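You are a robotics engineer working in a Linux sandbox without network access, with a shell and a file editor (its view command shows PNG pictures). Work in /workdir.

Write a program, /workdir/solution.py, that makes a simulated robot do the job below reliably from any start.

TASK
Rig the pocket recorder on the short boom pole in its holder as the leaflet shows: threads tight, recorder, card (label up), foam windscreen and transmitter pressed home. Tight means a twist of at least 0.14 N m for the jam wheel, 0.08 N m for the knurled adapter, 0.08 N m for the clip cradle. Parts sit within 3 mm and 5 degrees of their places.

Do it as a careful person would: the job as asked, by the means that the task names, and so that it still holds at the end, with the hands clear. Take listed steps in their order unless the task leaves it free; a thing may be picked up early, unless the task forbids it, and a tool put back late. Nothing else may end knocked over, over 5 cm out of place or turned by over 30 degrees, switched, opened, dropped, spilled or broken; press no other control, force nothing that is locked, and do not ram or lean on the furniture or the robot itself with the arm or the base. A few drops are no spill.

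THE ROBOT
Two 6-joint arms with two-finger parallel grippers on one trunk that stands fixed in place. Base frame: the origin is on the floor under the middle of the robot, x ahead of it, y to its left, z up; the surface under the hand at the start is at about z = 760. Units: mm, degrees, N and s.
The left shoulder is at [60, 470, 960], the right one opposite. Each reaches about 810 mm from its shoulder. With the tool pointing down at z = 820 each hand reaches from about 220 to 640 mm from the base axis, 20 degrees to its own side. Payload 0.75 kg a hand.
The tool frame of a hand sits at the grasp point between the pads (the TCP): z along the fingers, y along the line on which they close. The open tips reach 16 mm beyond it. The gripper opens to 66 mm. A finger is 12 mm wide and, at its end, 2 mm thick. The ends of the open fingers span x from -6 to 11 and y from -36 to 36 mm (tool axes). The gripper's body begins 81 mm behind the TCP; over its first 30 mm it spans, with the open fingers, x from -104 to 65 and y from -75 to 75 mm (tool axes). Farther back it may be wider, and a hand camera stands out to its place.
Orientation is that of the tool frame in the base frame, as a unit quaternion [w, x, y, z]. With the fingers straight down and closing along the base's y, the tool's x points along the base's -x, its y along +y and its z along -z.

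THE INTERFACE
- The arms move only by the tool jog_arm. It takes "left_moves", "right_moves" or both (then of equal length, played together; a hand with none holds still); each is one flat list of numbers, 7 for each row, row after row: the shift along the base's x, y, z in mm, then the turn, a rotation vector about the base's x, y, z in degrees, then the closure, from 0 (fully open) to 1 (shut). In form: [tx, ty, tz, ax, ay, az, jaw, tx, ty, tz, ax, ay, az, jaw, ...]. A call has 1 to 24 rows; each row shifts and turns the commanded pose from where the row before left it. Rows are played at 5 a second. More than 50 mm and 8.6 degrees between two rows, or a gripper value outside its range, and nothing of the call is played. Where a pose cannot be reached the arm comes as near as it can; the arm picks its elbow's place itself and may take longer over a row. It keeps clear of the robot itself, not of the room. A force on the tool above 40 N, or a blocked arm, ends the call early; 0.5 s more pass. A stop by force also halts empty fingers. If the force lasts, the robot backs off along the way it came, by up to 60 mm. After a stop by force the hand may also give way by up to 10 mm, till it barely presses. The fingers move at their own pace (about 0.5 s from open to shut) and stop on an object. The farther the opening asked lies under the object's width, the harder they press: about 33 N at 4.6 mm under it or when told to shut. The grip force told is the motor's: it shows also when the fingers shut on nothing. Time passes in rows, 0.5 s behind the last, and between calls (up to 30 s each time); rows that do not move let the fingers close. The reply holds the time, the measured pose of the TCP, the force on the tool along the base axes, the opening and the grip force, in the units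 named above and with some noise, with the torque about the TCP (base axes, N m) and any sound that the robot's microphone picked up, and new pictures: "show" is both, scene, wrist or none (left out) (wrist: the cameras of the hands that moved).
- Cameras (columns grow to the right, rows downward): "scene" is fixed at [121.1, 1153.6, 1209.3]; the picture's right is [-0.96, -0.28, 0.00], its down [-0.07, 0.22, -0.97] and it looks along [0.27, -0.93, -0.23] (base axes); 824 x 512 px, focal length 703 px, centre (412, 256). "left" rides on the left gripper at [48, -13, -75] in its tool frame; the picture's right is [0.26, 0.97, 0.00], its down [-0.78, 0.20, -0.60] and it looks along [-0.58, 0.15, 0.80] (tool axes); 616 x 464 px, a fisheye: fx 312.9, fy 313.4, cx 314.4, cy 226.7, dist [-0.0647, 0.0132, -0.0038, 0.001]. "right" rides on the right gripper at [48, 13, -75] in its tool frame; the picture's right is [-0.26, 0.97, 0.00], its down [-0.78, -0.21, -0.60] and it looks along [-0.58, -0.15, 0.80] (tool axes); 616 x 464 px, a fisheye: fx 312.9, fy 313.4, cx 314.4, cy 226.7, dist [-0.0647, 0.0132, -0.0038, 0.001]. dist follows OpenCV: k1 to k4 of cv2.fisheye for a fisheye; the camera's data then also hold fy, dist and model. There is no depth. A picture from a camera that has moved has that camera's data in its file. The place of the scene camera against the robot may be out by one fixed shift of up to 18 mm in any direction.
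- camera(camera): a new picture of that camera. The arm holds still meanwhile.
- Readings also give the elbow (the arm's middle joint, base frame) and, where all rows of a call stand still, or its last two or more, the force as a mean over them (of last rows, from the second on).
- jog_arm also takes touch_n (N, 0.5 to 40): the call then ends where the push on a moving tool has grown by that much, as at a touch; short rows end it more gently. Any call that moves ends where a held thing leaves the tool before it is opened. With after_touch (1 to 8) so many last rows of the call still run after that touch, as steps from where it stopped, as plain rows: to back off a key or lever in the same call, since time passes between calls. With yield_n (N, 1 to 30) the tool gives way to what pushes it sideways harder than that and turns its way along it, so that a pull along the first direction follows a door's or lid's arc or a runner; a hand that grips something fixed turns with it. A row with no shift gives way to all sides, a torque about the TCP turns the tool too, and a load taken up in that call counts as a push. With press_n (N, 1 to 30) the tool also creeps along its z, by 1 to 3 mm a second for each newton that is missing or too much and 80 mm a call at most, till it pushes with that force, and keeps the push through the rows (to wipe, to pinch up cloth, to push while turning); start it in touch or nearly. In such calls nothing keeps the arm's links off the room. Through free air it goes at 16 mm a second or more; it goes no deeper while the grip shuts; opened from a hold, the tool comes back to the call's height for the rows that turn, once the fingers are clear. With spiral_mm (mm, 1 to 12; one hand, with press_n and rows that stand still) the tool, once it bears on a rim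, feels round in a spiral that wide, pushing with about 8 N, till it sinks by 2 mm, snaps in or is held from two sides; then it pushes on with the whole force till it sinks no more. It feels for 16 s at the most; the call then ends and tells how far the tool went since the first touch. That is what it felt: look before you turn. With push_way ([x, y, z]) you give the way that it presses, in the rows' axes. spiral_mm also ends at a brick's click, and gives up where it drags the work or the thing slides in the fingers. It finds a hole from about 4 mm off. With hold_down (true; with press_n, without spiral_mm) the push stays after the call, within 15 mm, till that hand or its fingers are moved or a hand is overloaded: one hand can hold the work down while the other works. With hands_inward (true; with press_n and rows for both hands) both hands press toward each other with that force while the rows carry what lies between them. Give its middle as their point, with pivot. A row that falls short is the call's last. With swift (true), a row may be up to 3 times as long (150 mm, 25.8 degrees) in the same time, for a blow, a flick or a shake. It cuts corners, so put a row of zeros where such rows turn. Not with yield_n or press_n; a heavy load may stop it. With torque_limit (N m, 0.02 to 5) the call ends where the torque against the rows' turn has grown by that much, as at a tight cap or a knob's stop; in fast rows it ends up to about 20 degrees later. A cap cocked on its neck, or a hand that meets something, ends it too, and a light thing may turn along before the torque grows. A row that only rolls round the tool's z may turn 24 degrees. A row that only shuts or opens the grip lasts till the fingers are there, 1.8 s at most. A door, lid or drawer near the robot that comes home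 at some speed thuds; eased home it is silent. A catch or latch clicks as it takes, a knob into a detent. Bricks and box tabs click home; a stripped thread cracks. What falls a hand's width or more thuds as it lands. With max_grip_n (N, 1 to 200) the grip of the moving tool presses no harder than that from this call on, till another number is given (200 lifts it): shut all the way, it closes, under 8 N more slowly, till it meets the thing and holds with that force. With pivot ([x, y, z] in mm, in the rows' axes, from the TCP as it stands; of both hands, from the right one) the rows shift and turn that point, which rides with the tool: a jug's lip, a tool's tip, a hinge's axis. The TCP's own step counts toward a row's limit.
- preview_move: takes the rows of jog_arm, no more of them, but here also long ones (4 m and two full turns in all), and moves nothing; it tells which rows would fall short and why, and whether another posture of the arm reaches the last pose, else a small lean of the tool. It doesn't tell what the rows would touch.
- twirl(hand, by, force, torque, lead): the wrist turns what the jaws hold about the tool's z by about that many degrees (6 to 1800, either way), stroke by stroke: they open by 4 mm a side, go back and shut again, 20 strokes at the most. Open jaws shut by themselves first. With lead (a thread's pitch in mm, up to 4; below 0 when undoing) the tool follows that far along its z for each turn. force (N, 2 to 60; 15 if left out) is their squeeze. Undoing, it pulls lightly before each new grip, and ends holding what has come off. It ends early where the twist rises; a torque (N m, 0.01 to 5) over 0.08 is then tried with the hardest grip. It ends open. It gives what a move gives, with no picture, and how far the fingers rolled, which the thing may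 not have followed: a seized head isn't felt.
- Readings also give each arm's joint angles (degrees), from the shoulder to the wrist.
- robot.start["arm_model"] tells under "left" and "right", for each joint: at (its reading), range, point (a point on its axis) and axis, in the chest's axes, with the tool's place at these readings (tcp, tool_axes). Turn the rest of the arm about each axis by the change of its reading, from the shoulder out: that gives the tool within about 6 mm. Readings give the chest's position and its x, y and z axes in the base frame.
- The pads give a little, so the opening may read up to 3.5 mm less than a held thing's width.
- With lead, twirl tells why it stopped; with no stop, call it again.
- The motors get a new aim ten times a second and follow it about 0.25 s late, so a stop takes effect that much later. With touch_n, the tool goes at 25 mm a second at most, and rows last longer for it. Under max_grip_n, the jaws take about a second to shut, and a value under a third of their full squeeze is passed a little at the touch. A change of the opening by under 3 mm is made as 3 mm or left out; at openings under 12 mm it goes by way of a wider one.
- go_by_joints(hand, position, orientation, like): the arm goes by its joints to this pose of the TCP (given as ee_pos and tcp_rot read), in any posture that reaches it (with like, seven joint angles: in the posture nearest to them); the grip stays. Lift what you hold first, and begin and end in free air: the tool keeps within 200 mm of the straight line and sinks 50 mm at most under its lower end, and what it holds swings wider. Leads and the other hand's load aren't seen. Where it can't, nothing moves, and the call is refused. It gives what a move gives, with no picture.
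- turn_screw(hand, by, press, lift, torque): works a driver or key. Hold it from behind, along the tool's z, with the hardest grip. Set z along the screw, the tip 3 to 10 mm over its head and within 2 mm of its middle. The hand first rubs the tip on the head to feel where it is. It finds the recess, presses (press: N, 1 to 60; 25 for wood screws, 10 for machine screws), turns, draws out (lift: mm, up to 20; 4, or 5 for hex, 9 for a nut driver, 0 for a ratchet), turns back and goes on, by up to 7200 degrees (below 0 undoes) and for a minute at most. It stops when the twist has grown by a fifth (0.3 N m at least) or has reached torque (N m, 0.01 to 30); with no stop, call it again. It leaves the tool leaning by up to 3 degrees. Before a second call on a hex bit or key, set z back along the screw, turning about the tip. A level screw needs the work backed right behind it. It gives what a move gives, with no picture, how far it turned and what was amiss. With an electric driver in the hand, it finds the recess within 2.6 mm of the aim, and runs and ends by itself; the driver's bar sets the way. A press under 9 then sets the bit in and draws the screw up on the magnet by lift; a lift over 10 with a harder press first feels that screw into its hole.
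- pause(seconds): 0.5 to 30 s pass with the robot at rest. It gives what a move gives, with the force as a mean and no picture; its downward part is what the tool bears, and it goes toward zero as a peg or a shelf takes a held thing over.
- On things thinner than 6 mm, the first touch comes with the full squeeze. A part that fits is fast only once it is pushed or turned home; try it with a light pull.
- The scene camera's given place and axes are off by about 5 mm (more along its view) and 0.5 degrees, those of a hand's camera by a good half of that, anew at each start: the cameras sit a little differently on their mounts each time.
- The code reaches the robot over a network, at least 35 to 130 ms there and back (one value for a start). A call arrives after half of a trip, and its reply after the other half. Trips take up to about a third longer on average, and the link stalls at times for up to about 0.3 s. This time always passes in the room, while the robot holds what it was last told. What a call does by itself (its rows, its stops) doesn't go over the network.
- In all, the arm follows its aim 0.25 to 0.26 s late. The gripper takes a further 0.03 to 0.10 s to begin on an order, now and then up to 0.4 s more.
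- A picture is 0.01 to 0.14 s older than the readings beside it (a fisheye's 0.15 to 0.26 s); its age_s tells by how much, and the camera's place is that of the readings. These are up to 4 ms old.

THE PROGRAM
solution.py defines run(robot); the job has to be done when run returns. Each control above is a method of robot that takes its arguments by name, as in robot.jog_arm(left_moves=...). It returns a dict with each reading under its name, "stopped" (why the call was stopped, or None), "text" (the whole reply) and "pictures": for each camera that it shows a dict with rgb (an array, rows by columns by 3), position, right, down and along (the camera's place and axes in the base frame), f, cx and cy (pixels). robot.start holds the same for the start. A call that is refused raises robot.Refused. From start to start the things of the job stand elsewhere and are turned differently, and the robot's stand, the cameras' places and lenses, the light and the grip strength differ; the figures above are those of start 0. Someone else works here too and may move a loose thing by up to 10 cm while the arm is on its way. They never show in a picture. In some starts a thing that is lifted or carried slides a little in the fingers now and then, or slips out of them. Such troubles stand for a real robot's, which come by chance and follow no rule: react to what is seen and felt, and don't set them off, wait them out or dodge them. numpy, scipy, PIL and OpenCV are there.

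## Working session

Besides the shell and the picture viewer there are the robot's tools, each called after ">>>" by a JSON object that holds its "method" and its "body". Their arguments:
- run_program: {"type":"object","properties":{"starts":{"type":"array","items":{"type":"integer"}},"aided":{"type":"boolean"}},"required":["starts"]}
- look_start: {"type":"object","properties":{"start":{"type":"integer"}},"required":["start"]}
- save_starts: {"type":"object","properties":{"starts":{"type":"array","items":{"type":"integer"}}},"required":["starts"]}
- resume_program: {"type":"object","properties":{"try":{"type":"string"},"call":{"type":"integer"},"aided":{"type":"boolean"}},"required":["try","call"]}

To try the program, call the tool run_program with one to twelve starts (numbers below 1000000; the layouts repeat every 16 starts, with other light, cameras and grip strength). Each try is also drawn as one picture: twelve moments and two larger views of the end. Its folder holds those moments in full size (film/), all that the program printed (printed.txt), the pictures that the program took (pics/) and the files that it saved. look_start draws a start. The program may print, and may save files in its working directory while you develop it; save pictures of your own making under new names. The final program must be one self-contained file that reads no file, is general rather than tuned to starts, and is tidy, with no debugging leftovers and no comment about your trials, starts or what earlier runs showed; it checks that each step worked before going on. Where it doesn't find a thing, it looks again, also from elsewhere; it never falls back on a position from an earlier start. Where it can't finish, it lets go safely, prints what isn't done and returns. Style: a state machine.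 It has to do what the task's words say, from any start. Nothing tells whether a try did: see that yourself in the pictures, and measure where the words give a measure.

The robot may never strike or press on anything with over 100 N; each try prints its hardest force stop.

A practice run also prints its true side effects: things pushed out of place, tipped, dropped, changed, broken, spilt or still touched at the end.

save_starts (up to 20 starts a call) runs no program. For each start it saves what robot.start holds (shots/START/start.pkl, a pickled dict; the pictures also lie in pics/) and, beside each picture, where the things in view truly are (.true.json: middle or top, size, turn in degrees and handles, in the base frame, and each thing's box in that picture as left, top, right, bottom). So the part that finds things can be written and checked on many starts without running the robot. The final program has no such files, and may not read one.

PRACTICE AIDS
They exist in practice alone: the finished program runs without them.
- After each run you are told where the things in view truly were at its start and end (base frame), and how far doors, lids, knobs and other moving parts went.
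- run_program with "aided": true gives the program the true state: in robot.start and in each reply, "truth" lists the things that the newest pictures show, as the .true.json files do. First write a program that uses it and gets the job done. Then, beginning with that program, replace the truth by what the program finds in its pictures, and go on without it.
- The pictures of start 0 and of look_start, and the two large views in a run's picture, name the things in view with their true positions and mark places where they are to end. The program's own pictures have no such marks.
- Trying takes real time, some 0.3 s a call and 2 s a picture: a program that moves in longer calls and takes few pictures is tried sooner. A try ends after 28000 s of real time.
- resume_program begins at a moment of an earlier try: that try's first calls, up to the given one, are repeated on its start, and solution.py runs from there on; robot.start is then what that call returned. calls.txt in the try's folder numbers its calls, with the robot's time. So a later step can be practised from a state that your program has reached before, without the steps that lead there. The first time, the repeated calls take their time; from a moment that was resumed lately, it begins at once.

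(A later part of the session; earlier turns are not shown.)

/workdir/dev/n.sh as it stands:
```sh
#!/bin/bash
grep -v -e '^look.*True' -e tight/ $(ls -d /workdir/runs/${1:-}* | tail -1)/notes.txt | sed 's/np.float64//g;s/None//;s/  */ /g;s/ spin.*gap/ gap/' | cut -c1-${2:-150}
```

>>> {"method": "run_program", "body": {"starts": [9,11,12,14,15,0,10], "aided": true}}

```text
start 9: the program ran to its end; ended at 1507 s after 993 calls; force stops 0; side effects: none; picture: runs/039_start9/film.png
truly, at the start (base frame, mm): jam wheel middle [324.0, -268.0, 776.0], turned 143.0 degrees; knurled adapter middle [305.0, -195.0, 780.0], turned 99.0 degrees; clip cradle middle [312.0, 143.0, 791.0], turned -40.0 degrees; pocket recorder middle [398.0, -386.0, 786.0], turned 71.0 degrees; recorder card middle [288.0, -480.0, 789.0], turned -90.0 degrees; foam windscreen middle [438.0, -500.0, 792.0], turned -90.0 degrees; plug-in transmitter middle [275.0, -360.0, 779.0], turned -90.0 degrees; short boom pole middle [438.0, -43.0, 821.0], turned 180.0 degrees; work board middle [363.0, -200.0, 773.0], turned -90.0 degrees; leaflet middle [630.0, 75.0, 893.0], turned -90.0 degrees; fur windscreen middle [565.0, -288.0, 812.0], turned 10.0 degrees
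truly, at the end (base frame, mm): jam wheel middle [439.0, -200.0, 861.0], turned 141.0 degrees; knurled adapter middle [439.0, -200.0, 878.0], turned -64.0 degrees; clip cradle middle [439.0, -198.0, 902.0], turned 165.0 degrees; pocket recorder middle [437.0, -208.0, 918.0], turned 165.0 degrees; recorder card middle [412.0, -226.0, 919.0], turned 75.0 degrees; foam windscreen middle [415.0, -286.0, 918.0], turned 165.0 degrees; plug-in transmitter middle [455.0, -143.0, 922.0], turned 164.0 degrees; rail clamp middle [570.0, -730.0, 798.0], slid to -0.0 (shut -35.0, open 135.0); red wing screw middle [570.0, -787.0, 796.0], turned to 0.0 degrees (shut 0.0, open 120.0); clapperboard middle [620.0, 461.0, 770.0], turned -83.0 degrees; fur windscreen middle [565.0, -288.0, 812.0], turned 10.0 degrees; record key middle [660.0, -346.0, 821.0], slid to -0.0 (shut 0.0, open 1.0)
truly, parts that move: rail clamp slides from -35 (shut) to 135 (open) mm: -0 at the start, -0 to -0 on the way, -0 at the end; red wing screw turns from 0 (shut) to 120 (open) degrees: 0 at the start, 0 to 0 on the way, 0 at the end; record key slides from 0 (shut) to 1 (open) mm: -0 at the start, -0 to -0 on the way, -0 at the end; card flap turns from 0 (shut) to 140 (open) degrees: 0.9 at the start, 0.9 to 0.9 on the way, 0.9 at the end; big lock collar turns from 0 (shut) to 120 (open) degrees: 0 at the start, 0 to 0 on the way, 0 at the end; small lock collar turns from 0 (shut) to 120 (open) degrees: 0 at the start, 0 to 0 on the way, 0 at the end; cable tie strap turns from 0 (shut) to 80 (open) degrees: -0 at the start, -0 to -0 on the way, -0 at the end; lock wheel turns from 0 (shut) to 180 (open) degrees: 0 at the start, 0 to 0 on the way, 0 at the end
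start the adapter: the adapter slipped out of the fingers
press the transmitter home: the transmitter is not home
The recorder is rigged.

start 11: the program ran to its end; ended at 630 s after 383 calls; force stops 0; side effects: none; picture: runs/039_start11/film.png
truly, at the start (base frame, mm): jam wheel middle [293.0, -74.0, 776.0], turned -134.0 degrees; knurled adapter middle [325.0, -160.0, 780.0], turned -6.0 degrees; clip cradle middle [284.0, 64.0, 790.0], turned -56.0 degrees; pocket recorder middle [380.0, -334.0, 786.0], turned -177.0 degrees; recorder card middle [288.0, -480.0, 789.0], turned -90.0 degrees; foam windscreen middle [438.0, -500.0, 792.0], turned -90.0 degrees; plug-in transmitter middle [275.0, -360.0, 779.0], turned -90.0 degrees; short boom pole middle [438.0, -43.0, 821.0], turned 180.0 degrees; work board middle [363.0, -200.0, 773.0], turned -90.0 degrees; fur windscreen middle [572.0, -275.0, 812.0], turned 12.0 degrees; card flap middle [674.0, -317.0, 836.0], turned to 0.9 degrees (shut 0.0, open 140.0); record key middle [669.0, -329.0, 821.0], slid to -0.0 (shut 0.0, open 1.0); leaflet middle [623.0, 90.0, 893.0], turned -88.0 degrees; audio recorder middle [661.0, -306.0, 801.0], turned 12.0 degrees; play key middle [668.0, -329.0, 801.0], slid to -0.0 (shut 0.0, open 1.0); stop key middle [667.0, -329.0, 781.0], slid to -0.0 (shut 0.0, open 1.0)
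truly, at the end (base frame, mm): jam wheel middle [438.0, -200.0, 861.0], turned -119.0 degrees; knurled adapter middle [438.0, -200.0, 878.0], turned -180.0 degrees; clip cradle middle [282.0, 57.0, 791.0], turned -55.0 degrees; pocket recorder middle [381.0, -334.0, 786.0], turned -177.0 degrees; recorder card middle [288.0, -480.0, 789.0], turned -90.0 degrees; foam windscreen middle [438.0, -500.0, 792.0], turned -90.0 degrees; plug-in transmitter middle [275.0, -360.0, 779.0], turned -90.0 degrees; short boom pole middle [438.0, -43.0, 821.0], turned 180.0 degrees; work board middle [363.0, -200.0, 773.0], turned -90.0 degrees; leaflet middle [623.0, 90.0, 893.0], turned -88.0 degrees; fur windscreen middle [572.0, -275.0, 812.0], turned 12.0 degrees; clapperboard middle [600.0, 476.0, 770.0], turned -81.0 degrees; cable tie strap middle [718.0, -170.0, 806.0], turned to -0.0 degrees (shut 0.0, open 80.0)
truly, parts that move: card flap turns from 0 (shut) to 140 (open) degrees: 0.9 at the start, 0.9 to 0.9 on the way, 0.9 at the end; record key slides from 0 (shut) to 1 (open) mm: -0 at the start, -0 to -0 on the way, -0 at the end; play key slides from 0 (shut) to 1 (open) mm: -0 at the start, -0 to -0 on the way, -0 at the end; stop key slides from 0 (shut) to 1 (open) mm: -0 at the start, -0 to -0 on the way, -0 at the end; rail clamp slides from -35 (shut) to 135 (open) mm: -0 at the start, -0 to -0 on the way, -0 at the end; red wing screw turns from 0 (shut) to 120 (open) degrees: 0 at the start, 0 to 0 on the way, 0 at the end; clapper stick turns from 0 (shut) to 45 (open) degrees: 0 at the start, 0 to 0 on the way, 0 at the end; big lock collar turns from 0 (shut) to 120 (open) degrees: 0 at the start, 0 to 0 on the way, 0 at the end
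^^^^^^^^^^^^^^^^^^^^
  File "solution.py", line 1790, in fetch
    hand, grip, way, place = self.plan(name, ways, without)
                             ~~~~~~~~~^^^^^^^^^^^^^^^^^^^^^
  File "solution.py", line 1673, in plan
    ease = self.ease_of_taking(hand, name, places, tools[useful]) + at_goal[side].max(axis=1)[useful]
           ~~~~~~~~~~~~~~~~~~~^^^^^^^^^^^^^^^^^^^^^^^^^^^^^^^^^^^
  File "solution.py", line 1638, in ease_of_taking
    at = frames[..., None, :, :] @ tools
         ~~~~~~^^^^^^^^^^^^^^^^^
IndexError: too many indices for array: array is 1-dimensional, but 2 were indexed

start 12: the program ran to its end; ended at 2138 s after 1282 calls; force stops 0; side effects: none; picture: runs/039_start12/film.png
truly, at the start (base frame, mm): jam wheel middle [363.0, -15.0, 776.0], turned 65.0 degrees; knurled adapter middle [400.0, -200.0, 780.0], turned -104.0 degrees; clip cradle middle [359.0, 91.0, 791.0], turned 55.0 degrees; pocket recorder middle [332.0, -249.0, 786.0], turned -8.0 degrees; recorder card middle [338.0, -480.0, 789.0], turned -90.0 degrees; foam windscreen middle [488.0, -500.0, 792.0], turned -90.0 degrees; plug-in transmitter middle [325.0, -360.0, 779.0], turned -90.0 degrees; short boom pole middle [488.0, -43.0, 821.0], turned 180.0 degrees; work board middle [413.0, -200.0, 773.0], turned -90.0 degrees; leaflet middle [681.0, 112.0, 893.0], turned -89.0 degrees; fur windscreen middle [625.0, -252.0, 812.0], turned 11.0 degrees
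truly, at the end (base frame, mm): jam wheel middle [487.0, -200.0, 861.0], turned 68.0 degrees; knurled adapter middle [487.0, -200.0, 878.0], turned -178.0 degrees; clip cradle middle [487.0, -198.0, 902.0], turned 180.0 degrees; pocket recorder middle [487.0, -209.0, 918.0], turned 180.0 degrees; recorder card middle [358.0, -485.0, 779.0], turned -69.0 degrees; foam windscreen middle [488.0, -500.0, 792.0], turned -90.0 degrees; plug-in transmitter middle [325.0, -360.0, 779.0], turned -90.0 degrees; rail clamp middle [620.0, -730.0, 798.0], slid to -0.0 (shut -35.0, open 135.0); red wing screw middle [620.0, -787.0, 796.0], turned to 0.0 degrees (shut 0.0, open 120.0); clapperboard middle [661.0, 498.0, 770.0], turned -82.0 degrees
truly, parts that move: rail clamp slides from -35 (shut) to 135 (open) mm: -0 at the start, -0 to -0 on the way, -0 at the end; clapper stick turns from 0 (shut) to 45 (open) degrees: 0 at the start, 0 to 0 on the way, 0 at the end; big lock collar turns from 0 (shut) to 120 (open) degrees: 0 at the start, 0 to 0 on the way, 0 at the end; small lock collar turns from 0 (shut) to 120 (open) degrees: 0 at the start, 0 to 0 on the way, 0 at the end; cable tie strap turns from 0 (shut) to 80 (open) degrees: -0 at the start, -0 to -0 on the way, -0 at the end; level rocker turns from 0 (shut) to 8 (open) degrees: -0 at the start, -0 to -0 on the way, -0 at the end; lock wheel turns from 0 (shut) to 180 (open) degrees: 0 at the start, 0 to 0 on the way, 0 at the end; record key slides from 0 (shut) to 1 (open) mm: -0 at the start, -0 to -0 on the way, -0 at the end
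set in the card: the card slipped out of the fingers
set in the card: the card was not found
set in the card: the card was not found
set in the card: the card was not found
set in the card: the card was not found
set in the card: the card was not found
Not done: set in the card, press the card home, keep the rig tight, set on the foam, press the foam home, set in the transmitter, press the transmitter home, leave the rig tight

start 14: the program ran to its end; ended at 1550 s after 1005 calls; force stops 0; side effects: none; picture: runs/039_start14/film.png
truly, at the start (base frame, mm): jam wheel middle [326.0, 4.0, 776.0], turned -43.0 degrees; knurled adapter middle [478.0, -138.0, 780.0], turned 137.0 degrees; clip cradle middle [352.0, 209.0, 791.0], turned 108.0 degrees; pocket recorder middle [358.0, -99.0, 786.0], turned -139.0 degrees; recorder card middle [338.0, -330.0, 789.0], turned -90.0 degrees; foam windscreen middle [488.0, -350.0, 792.0], turned -90.0 degrees; plug-in transmitter middle [325.0, -210.0, 779.0], turned -90.0 degrees; work board middle [413.0, -50.0, 773.0], turned -90.0 degrees; short boom pole middle [488.0, 107.0, 821.0], turned 180.0 degrees; fur windscreen middle [644.0, -126.0, 812.0], turned 13.0 degrees
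truly, at the end (base frame, mm): jam wheel middle [489.0, -50.0, 861.0], turned 37.0 degrees; knurled adapter middle [489.0, -50.0, 878.0], turned 178.0 degrees; clip cradle middle [489.0, -48.0, 902.0], turned 180.0 degrees; pocket recorder middle [489.0, -59.0, 918.0], turned 179.0 degrees; recorder card middle [470.0, -82.0, 919.0], turned 90.0 degrees; foam windscreen middle [488.0, -139.0, 918.0], turned 179.0 degrees; plug-in transmitter middle [490.0, 9.0, 922.0], turned 179.0 degrees; rail clamp middle [620.0, -580.0, 798.0], slid to -0.0 (shut -35.0, open 135.0); desk stand clutch middle [660.0, -810.0, 886.0], turned to 0.0 degrees (shut 0.0, open 120.0); desk stand column middle [660.0, -810.0, 868.0], slid to -0.0 (shut 0.0, open 65.0); clapperboard middle [662.0, 625.0, 770.0], turned -80.0 degrees
truly, parts that move: rail clamp slides from -35 (shut) to 135 (open) mm: -0 at the start, -0 to -0 on the way, -0 at the end; desk stand clutch turns from 0 (shut) to 120 (open) degrees: 0 at the start, 0 to 0 on the way, 0 at the end; desk stand column slides from 0 (shut) to 65 (open) mm: -0 at the start, -0 to -0 on the way, -0 at the end; clapper stick turns from 0 (shut) to 45 (open) degrees: 0 at the start, 0 to 0 on the way, 0 at the end; cable tie strap turns from 0 (shut) to 80 (open) degrees: -0 at the start, -0 to -0 on the way, -0 at the end; level rocker turns from 0 (shut) to 8 (open) degrees: -0 at the start, -0 to -0 on the way, -0 at the end; lock wheel turns from 0 (shut) to 180 (open) degrees: 0 at the start, 0 to 0 on the way, 0 at the end; record key slides from 0 (shut) to 1 (open) mm: -0 at the start, -0 to -0 on the way, -0 at the end
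press the card home: the card is not home
The recorder is rigged.

start 15: the program ran to its end; ended at 1526 s after 981 calls; force stops 0; side effects: none; picture: runs/039_start15/film.png
truly, at the start (base frame, mm): jam wheel middle [330.0, -239.0, 776.0], turned -105.0 degrees; knurled adapter middle [251.0, -115.0, 780.0], turned 70.0 degrees; clip cradle middle [292.0, 65.0, 790.0], turned -109.0 degrees; pocket recorder middle [406.0, -345.0, 786.0], turned -38.0 degrees; recorder card middle [288.0, -480.0, 789.0], turned -90.0 degrees; foam windscreen middle [438.0, -500.0, 792.0], turned -90.0 degrees; plug-in transmitter middle [275.0, -360.0, 779.0], turned -90.0 degrees; short boom pole middle [438.0, -42.0, 821.0], turned -180.0 degrees; work board middle [363.0, -200.0, 773.0], turned -90.0 degrees; leaflet middle [622.0, 124.0, 893.0], turned -89.0 degrees; fur windscreen middle [564.0, -240.0, 812.0], turned 11.0 degrees; level rocker middle [639.0, -273.0, 837.0], turned to -0.0 degrees (shut 0.0, open 8.0)
truly, at the end (base frame, mm): jam wheel middle [439.0, -200.0, 861.0], turned -107.0 degrees; knurled adapter middle [439.0, -200.0, 878.0], turned 30.0 degrees; clip cradle middle [439.0, -197.0, 902.0], turned 179.0 degrees; pocket recorder middle [439.0, -208.0, 918.0], turned 180.0 degrees; recorder card middle [331.0, -487.0, 772.0], turned -35.0 degrees; foam windscreen middle [438.0, -500.0, 792.0], turned -90.0 degrees; plug-in transmitter middle [275.0, -360.0, 779.0], turned -90.0 degrees; rail clamp middle [570.0, -730.0, 798.0], slid to -0.0 (shut -35.0, open 135.0); clapperboard middle [604.0, 510.0, 770.0], turned -82.0 degrees; red wing screw middle [570.0, -787.0, 796.0], turned to 0.0 degrees (shut 0.0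, open 120.0)
truly, parts that move: level rocker turns from 0 (shut) to 8 (open) degrees: -0 at the start, -0 to -0 on the way, -0 at the end; red wing screw turns from 0 (shut) to 120 (open) degrees: 0 at the start, 0 to 0 on the way, 0 at the end; big lock collar turns from 0 (shut) to 120 (open) degrees: 0 at the start, 0 to 0 on the way, 0 at the end; small lock collar turns from 0 (shut) to 120 (open) degrees: 0 at the start, 0 to 0 on the way, 0 at the end; cable tie strap turns from 0 (shut) to 80 (open) degrees: -0 at the start, -0 to -0 on the way, -0 at the end; rail clamp slides from -35 (shut) to 135 (open) mm: -0 at the start, -0 to -0 on the way, -0 at the end; lock wheel turns from 0 (shut) to 180 (open) degrees: 0 at the start, 0 to 0 on the way, 0 at the end; menu key slides from 0 (shut) to 1 (open) mm: -0 at the start, -0 to -0 on the way, -0 at the end
start the adapter: the adapter slipped out of the fingers
start the adapter: the adapter is no longer where it was
set in the card: the card slipped out of the fingers
set in the card: the card is no longer where it was
set in the card: the card is no longer where it was
set in the card: the fingers missed the card
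set in the card: the card was not found
set in the card: the fingers missed the card
Not done: set in the card, press the card home, keep the rig tight, set on the foam, press the foam home, set in the transmitter, press the transmitter home, leave the rig tight

start 0: the program ran to its end; ended at 2960 s after 1933 calls; force stops 0; side effects: none; picture: runs/039_start0/film.png
truly, at the start (base frame, mm): jam wheel middle [437.0, -171.0, 776.0], turned -14.0 degrees; knurled adapter middle [365.0, 81.0, 780.0], turned -100.0 degrees; clip cradle middle [408.0, 174.0, 790.0], turned -81.0 degrees; pocket recorder middle [422.0, -29.0, 786.0], turned -19.0 degrees; recorder card middle [388.0, -380.0, 789.0], turned -90.0 degrees; foam windscreen middle [538.0, -400.0, 792.0], turned -90.0 degrees; plug-in transmitter middle [375.0, -260.0, 779.0], turned -90.0 degrees; short boom pole middle [538.0, 58.0, 821.0], turned -180.0 degrees; work board middle [463.0, -100.0, 773.0], turned -90.0 degrees; fur windscreen middle [670.0, -180.0, 812.0], turned 12.0 degrees; card flap middle [772.0, -223.0, 836.0], turned to 0.9 degrees (shut 0.0, open 140.0); audio recorder middle [759.0, -212.0, 801.0], turned 12.0 degrees; leaflet middle [723.0, 184.0, 893.0], turned -88.0 degrees
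truly, at the end (base frame, mm): jam wheel middle [540.0, -103.0, 861.0], turned 105.0 degrees; knurled adapter middle [540.0, -103.0, 878.0], turned -179.0 degrees; clip cradle middle [540.0, -101.0, 902.0], turned -179.0 degrees; pocket recorder middle [540.0, -112.0, 918.0], turned -179.0 degrees; foam windscreen middle [541.0, -192.0, 918.0], turned -179.0 degrees; rail clamp middle [670.0, -630.0, 798.0], slid to -0.0 (shut -35.0, open 135.0); red wing screw middle [670.0, -687.0, 796.0], turned to 0.0 degrees (shut 0.0, open 120.0)
truly, parts that move: card flap turns from 0 (shut) to 140 (open) degrees: 0.9 at the start, 0.9 to 0.9 on the way, 0.9 at the end; rail clamp slides from -35 (shut) to 135 (open) mm: -0 at the start, -0 to -0 on the way, -0 at the end; red wing screw turns from 0 (shut) to 120 (open) degrees: 0 at the start, 0 to 0 on the way, 0 at the end; clapper stick turns from 0 (shut) to 45 (open) degrees: 0 at the start, 0 to 0 on the way, 0 at the end; cable tie strap turns from 0 (shut) to 80 (open) degrees: -0 at the start, -0 to -0 on the way, -0 at the end; small lock collar turns from 0 (shut) to 120 (open) degrees: 0 at the start, 0 to 0 on the way, 0 at the end; big lock collar turns from 0 (shut) to 120 (open) degrees: 0 at the start, 0 to 0 on the way, 0 at the end; lock wheel turns from 0 (shut) to 180 (open) degrees: 0 at the start, 0 to 0 on the way, 0 at the end
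set in the transmitter: the transmitter did not go into its place
set in the transmitter: the transmitter did not go into its place
press the transmitter home: the transmitter was not seen in its place
set in the transmitter: the transmitter did not go into its place
press the transmitter home: the transmitter was not seen in its place
set in the transmitter: the transmitter was not found
set in the transmitter: the transmitter was not found
set in the transmitter: the transmitter was not found
Not done: set in the transmitter, press the transmitter home, leave the rig tight

start 10: the program ran to its end; ended at 2610 s after 1631 calls; force stops 0; side effects: none; picture: runs/039_start10/film.png
truly, at the start (base frame, mm): jam wheel middle [312.0, -226.0, 776.0], turned -165.0 degrees; knurled adapter middle [267.0, -158.0, 780.0], turned 52.0 degrees; clip cradle middle [338.0, 187.0, 791.0], turned 3.0 degrees; pocket recorder middle [373.0, -333.0, 786.0], turned -9.0 degrees; recorder card middle [288.0, -430.0, 789.0], turned -90.0 degrees; foam windscreen middle [438.0, -450.0, 792.0], turned -90.0 degrees; plug-in transmitter middle [275.0, -310.0, 779.0], turned -90.0 degrees; short boom pole middle [438.0, 8.0, 821.0], turned -180.0 degrees; work board middle [363.0, -150.0, 773.0], turned -90.0 degrees; fur windscreen middle [565.0, -225.0, 812.0], turned 11.0 degrees; leaflet middle [625.0, 139.0, 893.0], turned -89.0 degrees; level rocker middle [639.0, -258.0, 837.0], turned to -0.0 degrees (shut 0.0, open 8.0)
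truly, at the end (base frame, mm): jam wheel middle [438.0, -150.0, 861.0], turned -163.0 degrees; knurled adapter middle [438.0, -150.0, 878.0], turned 153.0 degrees; clip cradle middle [438.0, -148.0, 902.0], turned 180.0 degrees; pocket recorder middle [438.0, -159.0, 918.0], turned 179.0 degrees; recorder card middle [419.0, -182.0, 919.0], turned 89.0 degrees; foam windscreen middle [437.0, -239.0, 918.0], turned 179.0 degrees; plug-in transmitter middle [399.0, 64.0, 789.0], turned 26.0 degrees; rail clamp middle [570.0, -680.0, 798.0], slid to -0.0 (shut -35.0, open 135.0); red wing screw middle [570.0, -737.0, 796.0], turned to 0.0 degrees (shut 0.0, open 120.0); clapperboard middle [609.0, 525.0, 770.0], turned -82.0 degrees
truly, parts that move: level rocker turns from 0 (shut) to 8 (open) degrees: -0 at the start, -0 to -0 on the way, -0 at the end; rail clamp slides from -35 (shut) to 135 (open) mm: -0 at the start, -0 to -0 on the way, -0 at the end; clapper stick turns from 0 (shut) to 45 (open) degrees: 0 at the start, 0 to 0 on the way, 0 at the end; big lock collar turns from 0 (shut) to 120 (open) degrees: 0 at the start, 0 to 0 on the way, 0 at the end; small lock collar turns from 0 (shut) to 120 (open) degrees: 0 at the start, 0 to 0 on the way, 0 at the end; cable tie strap turns from 0 (shut) to 80 (open) degrees: -0 at the start, -0 to -0 on the way, -0 at the end; lock wheel turns from 0 (shut) to 180 (open) degrees: 0 at the start, 0 to 0 on the way, 0 at the end; record key slides from 0 (shut) to 1 (open) mm: -0 at the start, -0 to -0 on the way, -0 at the end
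press the transmitter home: the transmitter was not seen in its place
set in the transmitter: the transmitter was not found
set in the transmitter: the transmitter was not found
set in the transmitter: the transmitter was not found
set in the transmitter: the transmitter was not found
set in the transmitter: the transmitter was not found
set in the transmitter: the transmitter was not found
Not done: set in the transmitter, press the transmitter home, leave the rig tight
```

```bash
cd /workdir/dev; ./n.sh 039_start10 170 | sed -n '/set in the transmitter/,$p' | head -90
```

```text
CHECKPOINT 842 set in the transmitter t=1317
find transmitter 35.0 (array([-129.4, -160.7, 8.3]), 90, 90, 0.69)
plan transmitter right grip [ 0. -1. 0.] [0. 0. 1.] direct 
refit transmitter [ 0.1 -0.1 -0. 0.1 0.1 0.3] 0.73 1.0
take transmitter [ 1.2 0.5 -0. -0. 0.1 -0. ] [1.9 0.6 2.8]
inspect transmitter [-0.2 0.1 -0.6 0.4 -0.1 -0.2] 0.66 0.66 18.9 TRUTH [-14.6 -0.7 -0. ] tilt 90/90
inspect transmitter [-0.2 0.9 0.3 0.5 0. -0.3] 0.7 0.66 18.9 TRUTH [ 0.8 -13.4 2.1] tilt 90/90
sight [ 0.5 1.8 -0.2 -0.1 -0.1 0. ] 0.65 0.83
inspect transmitter [ 0.2 -0.7 -0.2 -0.6 -0.2 -0.1] 0.76 0.65 18.9 TRUTH [ 0.5 -13.6 1.6] tilt 89/91
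sight [ 0. 0. -0.1 0.1 -0.1 -0.1] 0.67 0.71
inspect transmitter [-0. 0.2 0.2 -0.1 -0.1 -0.2] 0.73 0.65 18.9 TRUTH [ 0.3 -13.7 1.9] tilt 89/90
sight [ 0. -0. -0. 0. -0.1 -0. ] 0.72 0.71
near 873 [-0.1 0.8 17.6 1.1 0.2 -0.7] F [-1.5 -0.3 -0.8] 18.9
enter 0 0 874 [-0.2 -0.3 13.6 2.2 0.2 -0.8] F [4.5 5.5 1.9] 18.9
enter 0 0 875 [ 0.4 -0. 12.8 2.4 0.2 -0.6] F [-2.8 -2.6 -1.8] 18.9
enter 0 0 876 [ 0.1 0. 13. 2.3 0.2 -0.7] F [-0.3 0.2 -0.1] 18.9
enter 0.9 0 877 [-0.1 -0.2 12.9 2.3 0.2 -0.7] F [0.2 0.5 0.2] 18.9
enter 3 0 878 [-5.6 0.4 6. 2.8 -0.6 -0.9] F [-0.2 -0.1 -0.5] 18.9
inspect transmitter [ 0.3 -0.4 -0.1 0.3 -0.1 0.3] 0.83 0.57 18.9 TRUTH [ 0.2 -13.2 1.8] tilt 93/87
inspect transmitter [-0.2 0.4 -0.1 0.1 0.2 -0.1] 0.77 0.66 18.9 TRUTH [ 0.2 -13.7 1.7] tilt 89/90
sight [ 0. -0.2 0.1 0. -0.1 -0. ] 0.66 0.74
inspect transmitter [ 0. -0.6 0.1 -0.6 -0. -0.1] 0.67 0.65 18.9 TRUTH [ 0.2 -13.3 1.3] tilt 90/89
sight [-0.1 -0.7 0.3 0. -0. -0. ] 0.72 0.66
near 895 [-0.9 -1.5 18.1 1.3 -0. -0.3] F [ 2.4 2.6 -0.6] 18.9
enter 0 0 896 [-0.2 1. 12.4 2.9 -0. -0.2] F [-3.6 -4.7 -2.8] 18.9
enter 0 0 897 [-0.5 1.2 12.6 2.7 -0. -0.2] F [-0.4 -0.1 -1.5] 18.9
enter 0.9 0 898 [-1.2 0.3 12.8 2.6 -0.1 -0.3] F [7.8 7.9 1.4] 18.9
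enter 3 0 899 [-5.1 -0.6 4.9 3.1 -0.9 0.2] F [ 5.5 6.7 -0.3] 18.9
inspect transmitter [ 0.3 0.1 -0. 0.4 -0.2 0.2] 0.82 0.57 18.9 TRUTH [ -0.1 -13.2 1.8] tilt 93/86
inspect transmitter [-0.3 0.6 -0. 0.2 0.2 -0. ] 0.76 0.66 18.9 TRUTH [ 0.8 -13.2 1.8] tilt 90/90
sight [ 0.1 0.6 -0.3 0. -0.1 -0. ] 0.68 0.72
inspect transmitter [-0. -0.4 0.1 -0.5 -0. -0.1] 0.71 0.65 18.9 TRUTH [ 0.8 -13.5 1.4] tilt 90/89
sight [ 0.1 0.3 -0.2 0. -0.1 -0. ] 0.68 0.72
near 916 [-0.4 3.9 18.9 1.7 0. -0.3] F [-5.7 -5.1 -2.5] 18.9
enter 0 0 917 [ 0.5 -3.1 13.3 3.1 0. -0. ] F [6.2 7. 1.2] 18.9
enter 0 0 918 [-0.6 -3.1 13.4 3.2 0. -0.3] F [ 0.4 0.2 -1.7] 18.9
enter 0.9 0 919 [-0.3 -4.7 12.6 3.3 0. -0.2] F [ 2.2 2.5 -1.4] 18.9
enter 0.9 0 920 [-0.8 -3.6 10.4 3.5 -0.2 -0. ] F [-3.2 -2.3 -3.1] 18.9
enter 0.9 0 921 [-1.9 -5.3 5.5 -0.1 0. 0.3] F [7.8 9.1 1.1] 18.9
inspect transmitter [ 0.6 -1. -0.3 -0.5 -0.5 -0.1] 0.8 0.57 18.9 TRUTH [ 0.6 -14.2 0.1] tilt 89/90
inspect transmitter [-0.4 1.4 0.3 1. 0.3 0.2] 0.75 0.66 18.9 TRUTH [ 0.6 -13.7 1.4] tilt 90/89
sight [-0. -0. 0.1 0. -0. -0. ] 0.74 0.75
inspect transmitter [ 0.2 -0.2 0.1 -0.4 -0.3 0.1] 0.68 0.66 18.9 TRUTH [ 0.2 -13.8 1.9] tilt 91/88
sight [ 0.2 0.3 -0.1 -0. -0. 0. ] 0.69 0.71
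near 938 [ 0.6 -1.6 18.8 2.1 0.1 0.6] F [7.9 9.1 2.1] 18.9
enter 0 0 939 [0.5 0.1 9.5 4.6 0. 0.6] F [ 0.5 0.5 -1.4] 18.9
inspect transmitter [ 0. -0.5 -0.1 0.1 0.1 -0.1] 0.75 0.6 18.9 TRUTH [ 0.7 -13.8 1.8] tilt 94/85
 TRUE plug-in transmitter [438.0, -69.0, 918.0] 0.0 85
CHECKPOINT 942 press the transmitter home t=1447
press 1.5 943 [-0.8 0.4 2.1 0.5 -0.5 -0. ] F [7.9 9.5 0.9] 18.9
press 1.5 944 [ 1.1 0.2 1.7 0. 0. -0. ] F [ 9.7 12.5 0.2] 18.9
press 2.5 945 [ 1.2 0.2 1.7 -0.1 0.1 -0. ] F [ 6.7 11. -0.8] 18.9
press 3.5 946 [ 1.6 0.2 1.8 -0.2 0.4 -0. ] F [ 3.7 9.4 -0.3] 18.9
press 4.5 947 [ 1.9 0.4 1.7 -0.2 -0. 0.1] F [-2.3 3.6 -4.4] 18.9
touch right [0. 1. 0.] [ 0. 0. -1.] 4.69988399909903
look 119 call 954 right False [-0.2 -0.1 -0.2 0. 0.1 0. ]
refit foam [-1.1 -0.3 -0.6 -0.1 -0.1 0.9] 0.53 0.84
touched [ 0.7 1.9 0.3 0.2 -0.2 -0.5] [-3.7 -2. -0.2]
touched [ 0.9 2. 0.2 0.3 -0.1 -0.5] [-1.1 -1. -0.6]
touch left [-0. -1. 0.] [-0. -0. -1.] 4.69988399909903
look 120 call 963 left False [ 0.3 -0.1 -0.4 -0. -0.2 0.1]
refit transmitter [ 0. 0. 0. -0. -0. 0.] 0.0 0.82
touched [ 0.8 -3.3 -0.4 0. 0.5 -0.9] [ 3.4 -2.3 -0.5]
touched [ 1.5 -2.3 0.1 -0.1 0.1 -1. ] [ 2.5 -0.7 -1.4]
between 969 4.5 [-0.1 1.7 0.2] [ 0.4 -2.2 0.2] [13. 6.1 -1.3] [-5.3 4.3 2.9]
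recorder [-0.6 -0.5 0.8 0.1 -0. 0. ] 179.4 0.65 stack [75.3 0.1] 0.52
fit transmitter [-0.4 0.3 -3.6 -0.3 -0.4 0. ] 0.04
fit transmitter [-0.6 -0.3 7. -0.4 -0.7 -0. ] 0.02
TROUBLE 993 press the transmitter home the transmitter was not seen in its place
 TRUE clip cradle [438.0, -148.0, 902.0] 180.0 0
 TRUE plug-in transmitter [399.0, 64.0, 789.0] 26.0 90
CHECKPOINT 998 set in the transmitter t=1543
find transmitter 35.0 
find transmitter 200.0 
find transmitter 1000.0 
find transmitter 1000.0 
find transmitter 1000.0 
TROUBLE 1110 set in the transmitter the transmitter was not found
 TRUE plug-in transmitter [399.0, 64.0, 789.0] 26.0 90
CHECKPOINT 1115 set in the transmitter t=1727
find transmitter 1000.0 
find transmitter 1000.0 
find transmitter 1000.0 
TROUBLE 1211 set in the transmitter the transmitter was not found
 TRUE plug-in transmitter [399.0, 64.0, 789.0] 26.0 90
CHECKPOINT 1216 set in the transmitter t=1905
find transmitter 1000.0 
find transmitter 1000.0 
find transmitter 1000.0 
TROUBLE 1316 set in the transmitter the transmitter was not found
```

```bash
cd /workdir/dev; ./n.sh 039_start0 150 | sed -n '/set in the transmitter/,$p' | head -75
```

```text
CHECKPOINT 976 set in the transmitter t=1468
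find transmitter 35.0 (array([ -61.6, -160.6, 8.2]), -90, 90, 0.8)
plan transmitter right grip [ 0. -1. 0.2] [0. 0.2 1. ] relay (array([-81.1, 85.3, 8.1]), 177, 90)
refit transmitter [ 0. 0.2 0.1 -0.2 0.1 0.3] 0.68 1.0
take transmitter [-1.5 0.5 0.3 0.1 -0. -0.1] [ 0.4 -0.8 1.6]
inspect transmitter [-0.1 -1.3 -0. 0.3 0.6 -0.2] 0.82 0.66 18.8 TRUTH [-0.7 -1. -0.3] tilt 90/90
inspect transmitter [ 0.1 -1. -0.3 0.4 0.1 0.2] 0.85 0.65 18.8 TRUTH [-1. 0.6 -0.4] tilt 90/89
find transmitter 35.0 (array([-83.1, 84.7, 8.3]), 176, 90, 0.79)
plan transmitter left grip [ 0. -0.6 -0.8] [ 0. -0.8 0.6] direct 
refit transmitter [-0.1 -0.5 -1.5 0. 0.1 -0.7] 0.93 0.81
take transmitter [-1. -0.8 0.1 0.3 -0.1 0.1] [-3. 3.5 2.6]
inspect transmitter [-0.3 0. 0.3 -0.5 -0. 0. ] 0.64 0.58 18.8 TRUTH [-0.3 -0.2 0.4] tilt 89/90
inspect transmitter [ 0.2 -6.5 -2.6 -6.4 -0.8 -0.3] 0.78 0.61 18.8 TRUTH [ 0.5 -1.9 -2.9] tilt 83/90
sight [-0.8 0.1 -1.3 -0. -0. -0. ] 0.32 0.22
inspect transmitter [ 0.2 -0.7 0.7 -0.7 0.1 0.1] 0.68 0.61 18.8 TRUTH [ 0.4 -1.9 -3.1] tilt 89/96
sight [-0.3 0. -0.2 0. -0. -0. ] 0.24 0.22
inspect transmitter [ 0.2 -0.5 0.6 -0.5 0.1 0.1] 0.75 0.61 18.8 TRUTH [ 0.1 -0.4 -2.8] tilt 89/97
sight [-0.6 0. 0. -0. -0. -0. ] 0.33 0.09
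near 1032 [-1.8 4.8 17.3 -1. 1.2 -1.2] F [ 0.8 -0.9 0.2] 18.8
enter 0 0 1033 [-3.1 -1.2 16. 1. 2.7 -0.6] F [ 4.9 -3.7 -0.6] 18.8
enter 0 0 1034 [-2.2 -0.1 15.6 1. 2.4 -0.7] F [-3.2 2.4 -1.1] 18.8
enter 0.9 0 1035 [-1.6 0.1 14.6 1.1 2.1 -1.2] F [ 3.9 -1.3 -0.1] 18.8
enter 0.9 0 1036 [-1.4 0.3 14.4 1.1 2. -1.3] F [ 0.3 1.5 -0.9] 18.8
enter 3 0 1037 [ 0.8 0.4 12.2 1.1 2. -0.9] F [ 1.2 0.8 -1.1] 18.8
enter 3 0 1038 [-1.1 0.3 12.1 1. 2.4 -1.2] F [2.1 1.9 0.3] 18.8
enter 3 1 1039 [-1. 0.6 12.1 0.8 2.2 -1.5] F [ 0.2 3.6 -1.2] 18.8
enter 3 2 1040 [-1.7 0.3 12.1 0.5 2.4 -1.5] F [ 1.9 2.6 -1.6] 18.8
enter 4.2 1 1041 [-1.3 -0.3 12. 0.2 2.3 -1.7] F [ 2.2 2.8 -1.1] 18.8
enter 4.2 0 1042 [-1.5 -0.4 11.9 0.2 2.6 -1.1] F [-4.8 8.6 -1.2] 18.8
inspect transmitter [-0.3 0. 0.2 -0. -0. -0. ] 0.81 0.62 18.8 TRUTH [-0.2 -0.4 -3.6] tilt 89/98
sight [ 1. -0.1 0. -0. 0. 0. ] 0.18 0.11
inspect transmitter [ 0.1 -0.2 -0.1 -0.2 0.1 0.1] 0.72 0.62 18.8 TRUTH [-0.5 -0.6 -2.8] tilt 89/97
sight [ 0.6 -0. -0. 0. 0. 0. ] 0.17 0.1
near 1054 [-1. -0.4 20.7 -1. 1.1 -0.4] F [ 1. -0.7 -0.4] 18.8
enter 0 0 1055 [-2. 1.1 16.9 2.4 2.2 -0.2] F [ 3.7 -1.6 0.2] 18.8
enter 0 0 1056 [ 1. 1.5 16.9 2. 1.2 -0.6] F [-2.2 2.5 -0.6] 18.8
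enter 0 0 1057 [-0.5 0.9 17.3 1.9 1.5 -0.8] F [-1.4 0.7 -0.4] 18.8
enter 0 0 1058 [-0.5 0.7 17.3 1.8 1.4 -0.8] F [-2.7 1.5 -0.1] 18.8
enter 0 1 1059 [ 1.1 0.8 17.3 1.7 1.1 -0.6] F [-1.2 1.5 -0.1] 18.8
enter 0 2 1060 [-0. -0.4 17.8 1.4 1.2 -1. ] F [-1.5 1. -1.5] 18.8
enter 0 1 1061 [-1.3 -0.6 17.7 1.5 1.7 -0.9] F [ 5. -3.6 -0.9] 18.8
enter 0 0 1062 [-1.1 0.5 17.1 1.8 1.7 -0.7] F [ 4.9 -3.7 -0.1] 18.8
inspect transmitter [-0.3 0.3 0.4 0.3 -0.1 0. ] 0.8 0.61 18.8 TRUTH [ 0.5 -0.6 -3.3] tilt 90/98
sight [ 0.6 -0.1 -0.1 0. 0. 0. ] 0.23 0.09
inspect transmitter [-0.1 0.5 0.2 0.6 -0. 0.1] 0.73 0.62 18.8 TRUTH [ 0.5 -0.4 -2.3] tilt 91/99
sight [-0.3 0. 0. -0. -0. -0. ] 0.33 0.1
near 1077 [-0.7 1.9 21.5 1.4 0.9 -0.2] F [-0.4 0.6 -0.8] 18.8
enter 0 0 1078 [-0.5 2. 12.9 1.3 1.9 -1.2] F [-0.6 1.4 0.4] 18.8
enter 0 0 1079 [-0.2 1.6 13.1 1.2 1.9 -1. ] F [-3. 2.7 0.7] 18.8
enter 0.9 0 1080 [-1. 1.6 12.9 1.2 2.1 -1.1] F [ 4.9 -2.7 -1.1] 18.8
enter 3 0 1081 [ 0.2 2. 12.8 1. 1.8 -1. ] F [-6.1 7.2 -0.3] 18.8
enter 3 1 1082 [-0. 2. 12.7 0.8 1.9 -0.7] F [-3.3 5.4 -1.6] 18.8
enter 3 2 1083 [-1.2 1.7 12.6 0.6 2.1 -1.2] F [ 4.1 0. -0.7] 18.8
enter 4.2 1 1084 [-0.1 1.1 12.3 0.3 1.7 -1.3] F [1.1 5.2 0.8] 18.8
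enter 4.2 0 1085 [-0. 1. 12.3 0.3 1.9 -1. ] F [-4.2 7.5 -0.1] 18.8
inspect transmitter [-0. -0.1 -0.1 -0.1 0. -0.1] 0.75 0.61 18.8 TRUTH [ 0.3 0.2 -2.3] tilt 89/97
sight [ 0.9 -0.1 0. 0. 0. 0. ] 0.4 0.09
inspect transmitter [ 0.1 -0. -0.1 -0. 0.1 -0. ] 0.7 0.6 18.8 TRUTH [ 0.1 -0.2 -2.6] tilt 89/97
sight [ 0.6 -0.1 -0.1 0. 0. 0. ] 0.15 0.1
near 1100 [-0.2 4. 18.8 1.3 1. -0.3] F [ 3. -0.9 1.3] 18.8
enter 0 0 1101 [ 1.2 2. 12.7 1.1 1.7 -0.8] F [ 3.9 -2.1 0.5] 18.8
enter 0 0 1102 [ 2.1 1.5 13. 0.9 1.5 -0.8] F [-5.4 4.3 0.4] 18.8
enter 0.9 0 1103 [ 0.4 2. 12.6 1.2 1.8 -1.2] F [ 4.6 -1.4 1. ] 18.8
enter 3 0 1104 [ 1. 0.5 12.4 1.3 1.8 -1. ] F [ 6.1 -0.9 0.3] 18.8
enter 3 1 1105 [ 1.6 -0.1 12.4 1.6 1.9 -0.8] F [-2.7 4.8 -1.6] 18.8
enter 3 2 1106 [ 0.3 -0.2 12. 2.1 2.2 -1. ] F [3. 1.7 0.8] 18.8
enter 4.2 1 1107 [ 1.1 -0.6 11.7 2.6 2.3 -0.5] F [-3.4 7.2 0.3] 18.8
enter 4.2 0 1108 [ 0.7 -1. 12. -0. -0.3 0.1] F [-11.1 15.6 1.5] 18.8
TROUBLE 1110 set in the transmitter the transmitter did not go into its place
 TRUE plug-in transmitter [534.0, -14.0, 917.0] -179.0 97
CHECKPOINT 1111 set in the transmitter t=1675
inspect transmitter [ 0.1 0.6 -1.2 0.5 0.1 0. ] 0.66 0.6 18.8 TRUTH [ 0.2 -2. -2.1] tilt 90/97
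sight [ 0.3 0. -0.7 0. -0. 0. ] 0.38 0.21
inspect transmitter [-0. -0.5 1.1 -0.3 0. -0.1] 0.73 0.61 18.8 TRUTH [ 0.4 -0.6 -2.9] tilt 89/97
sight [ 1.1 -0.1 0.1 -0. 0. 0. ] 0.0 0.0
```

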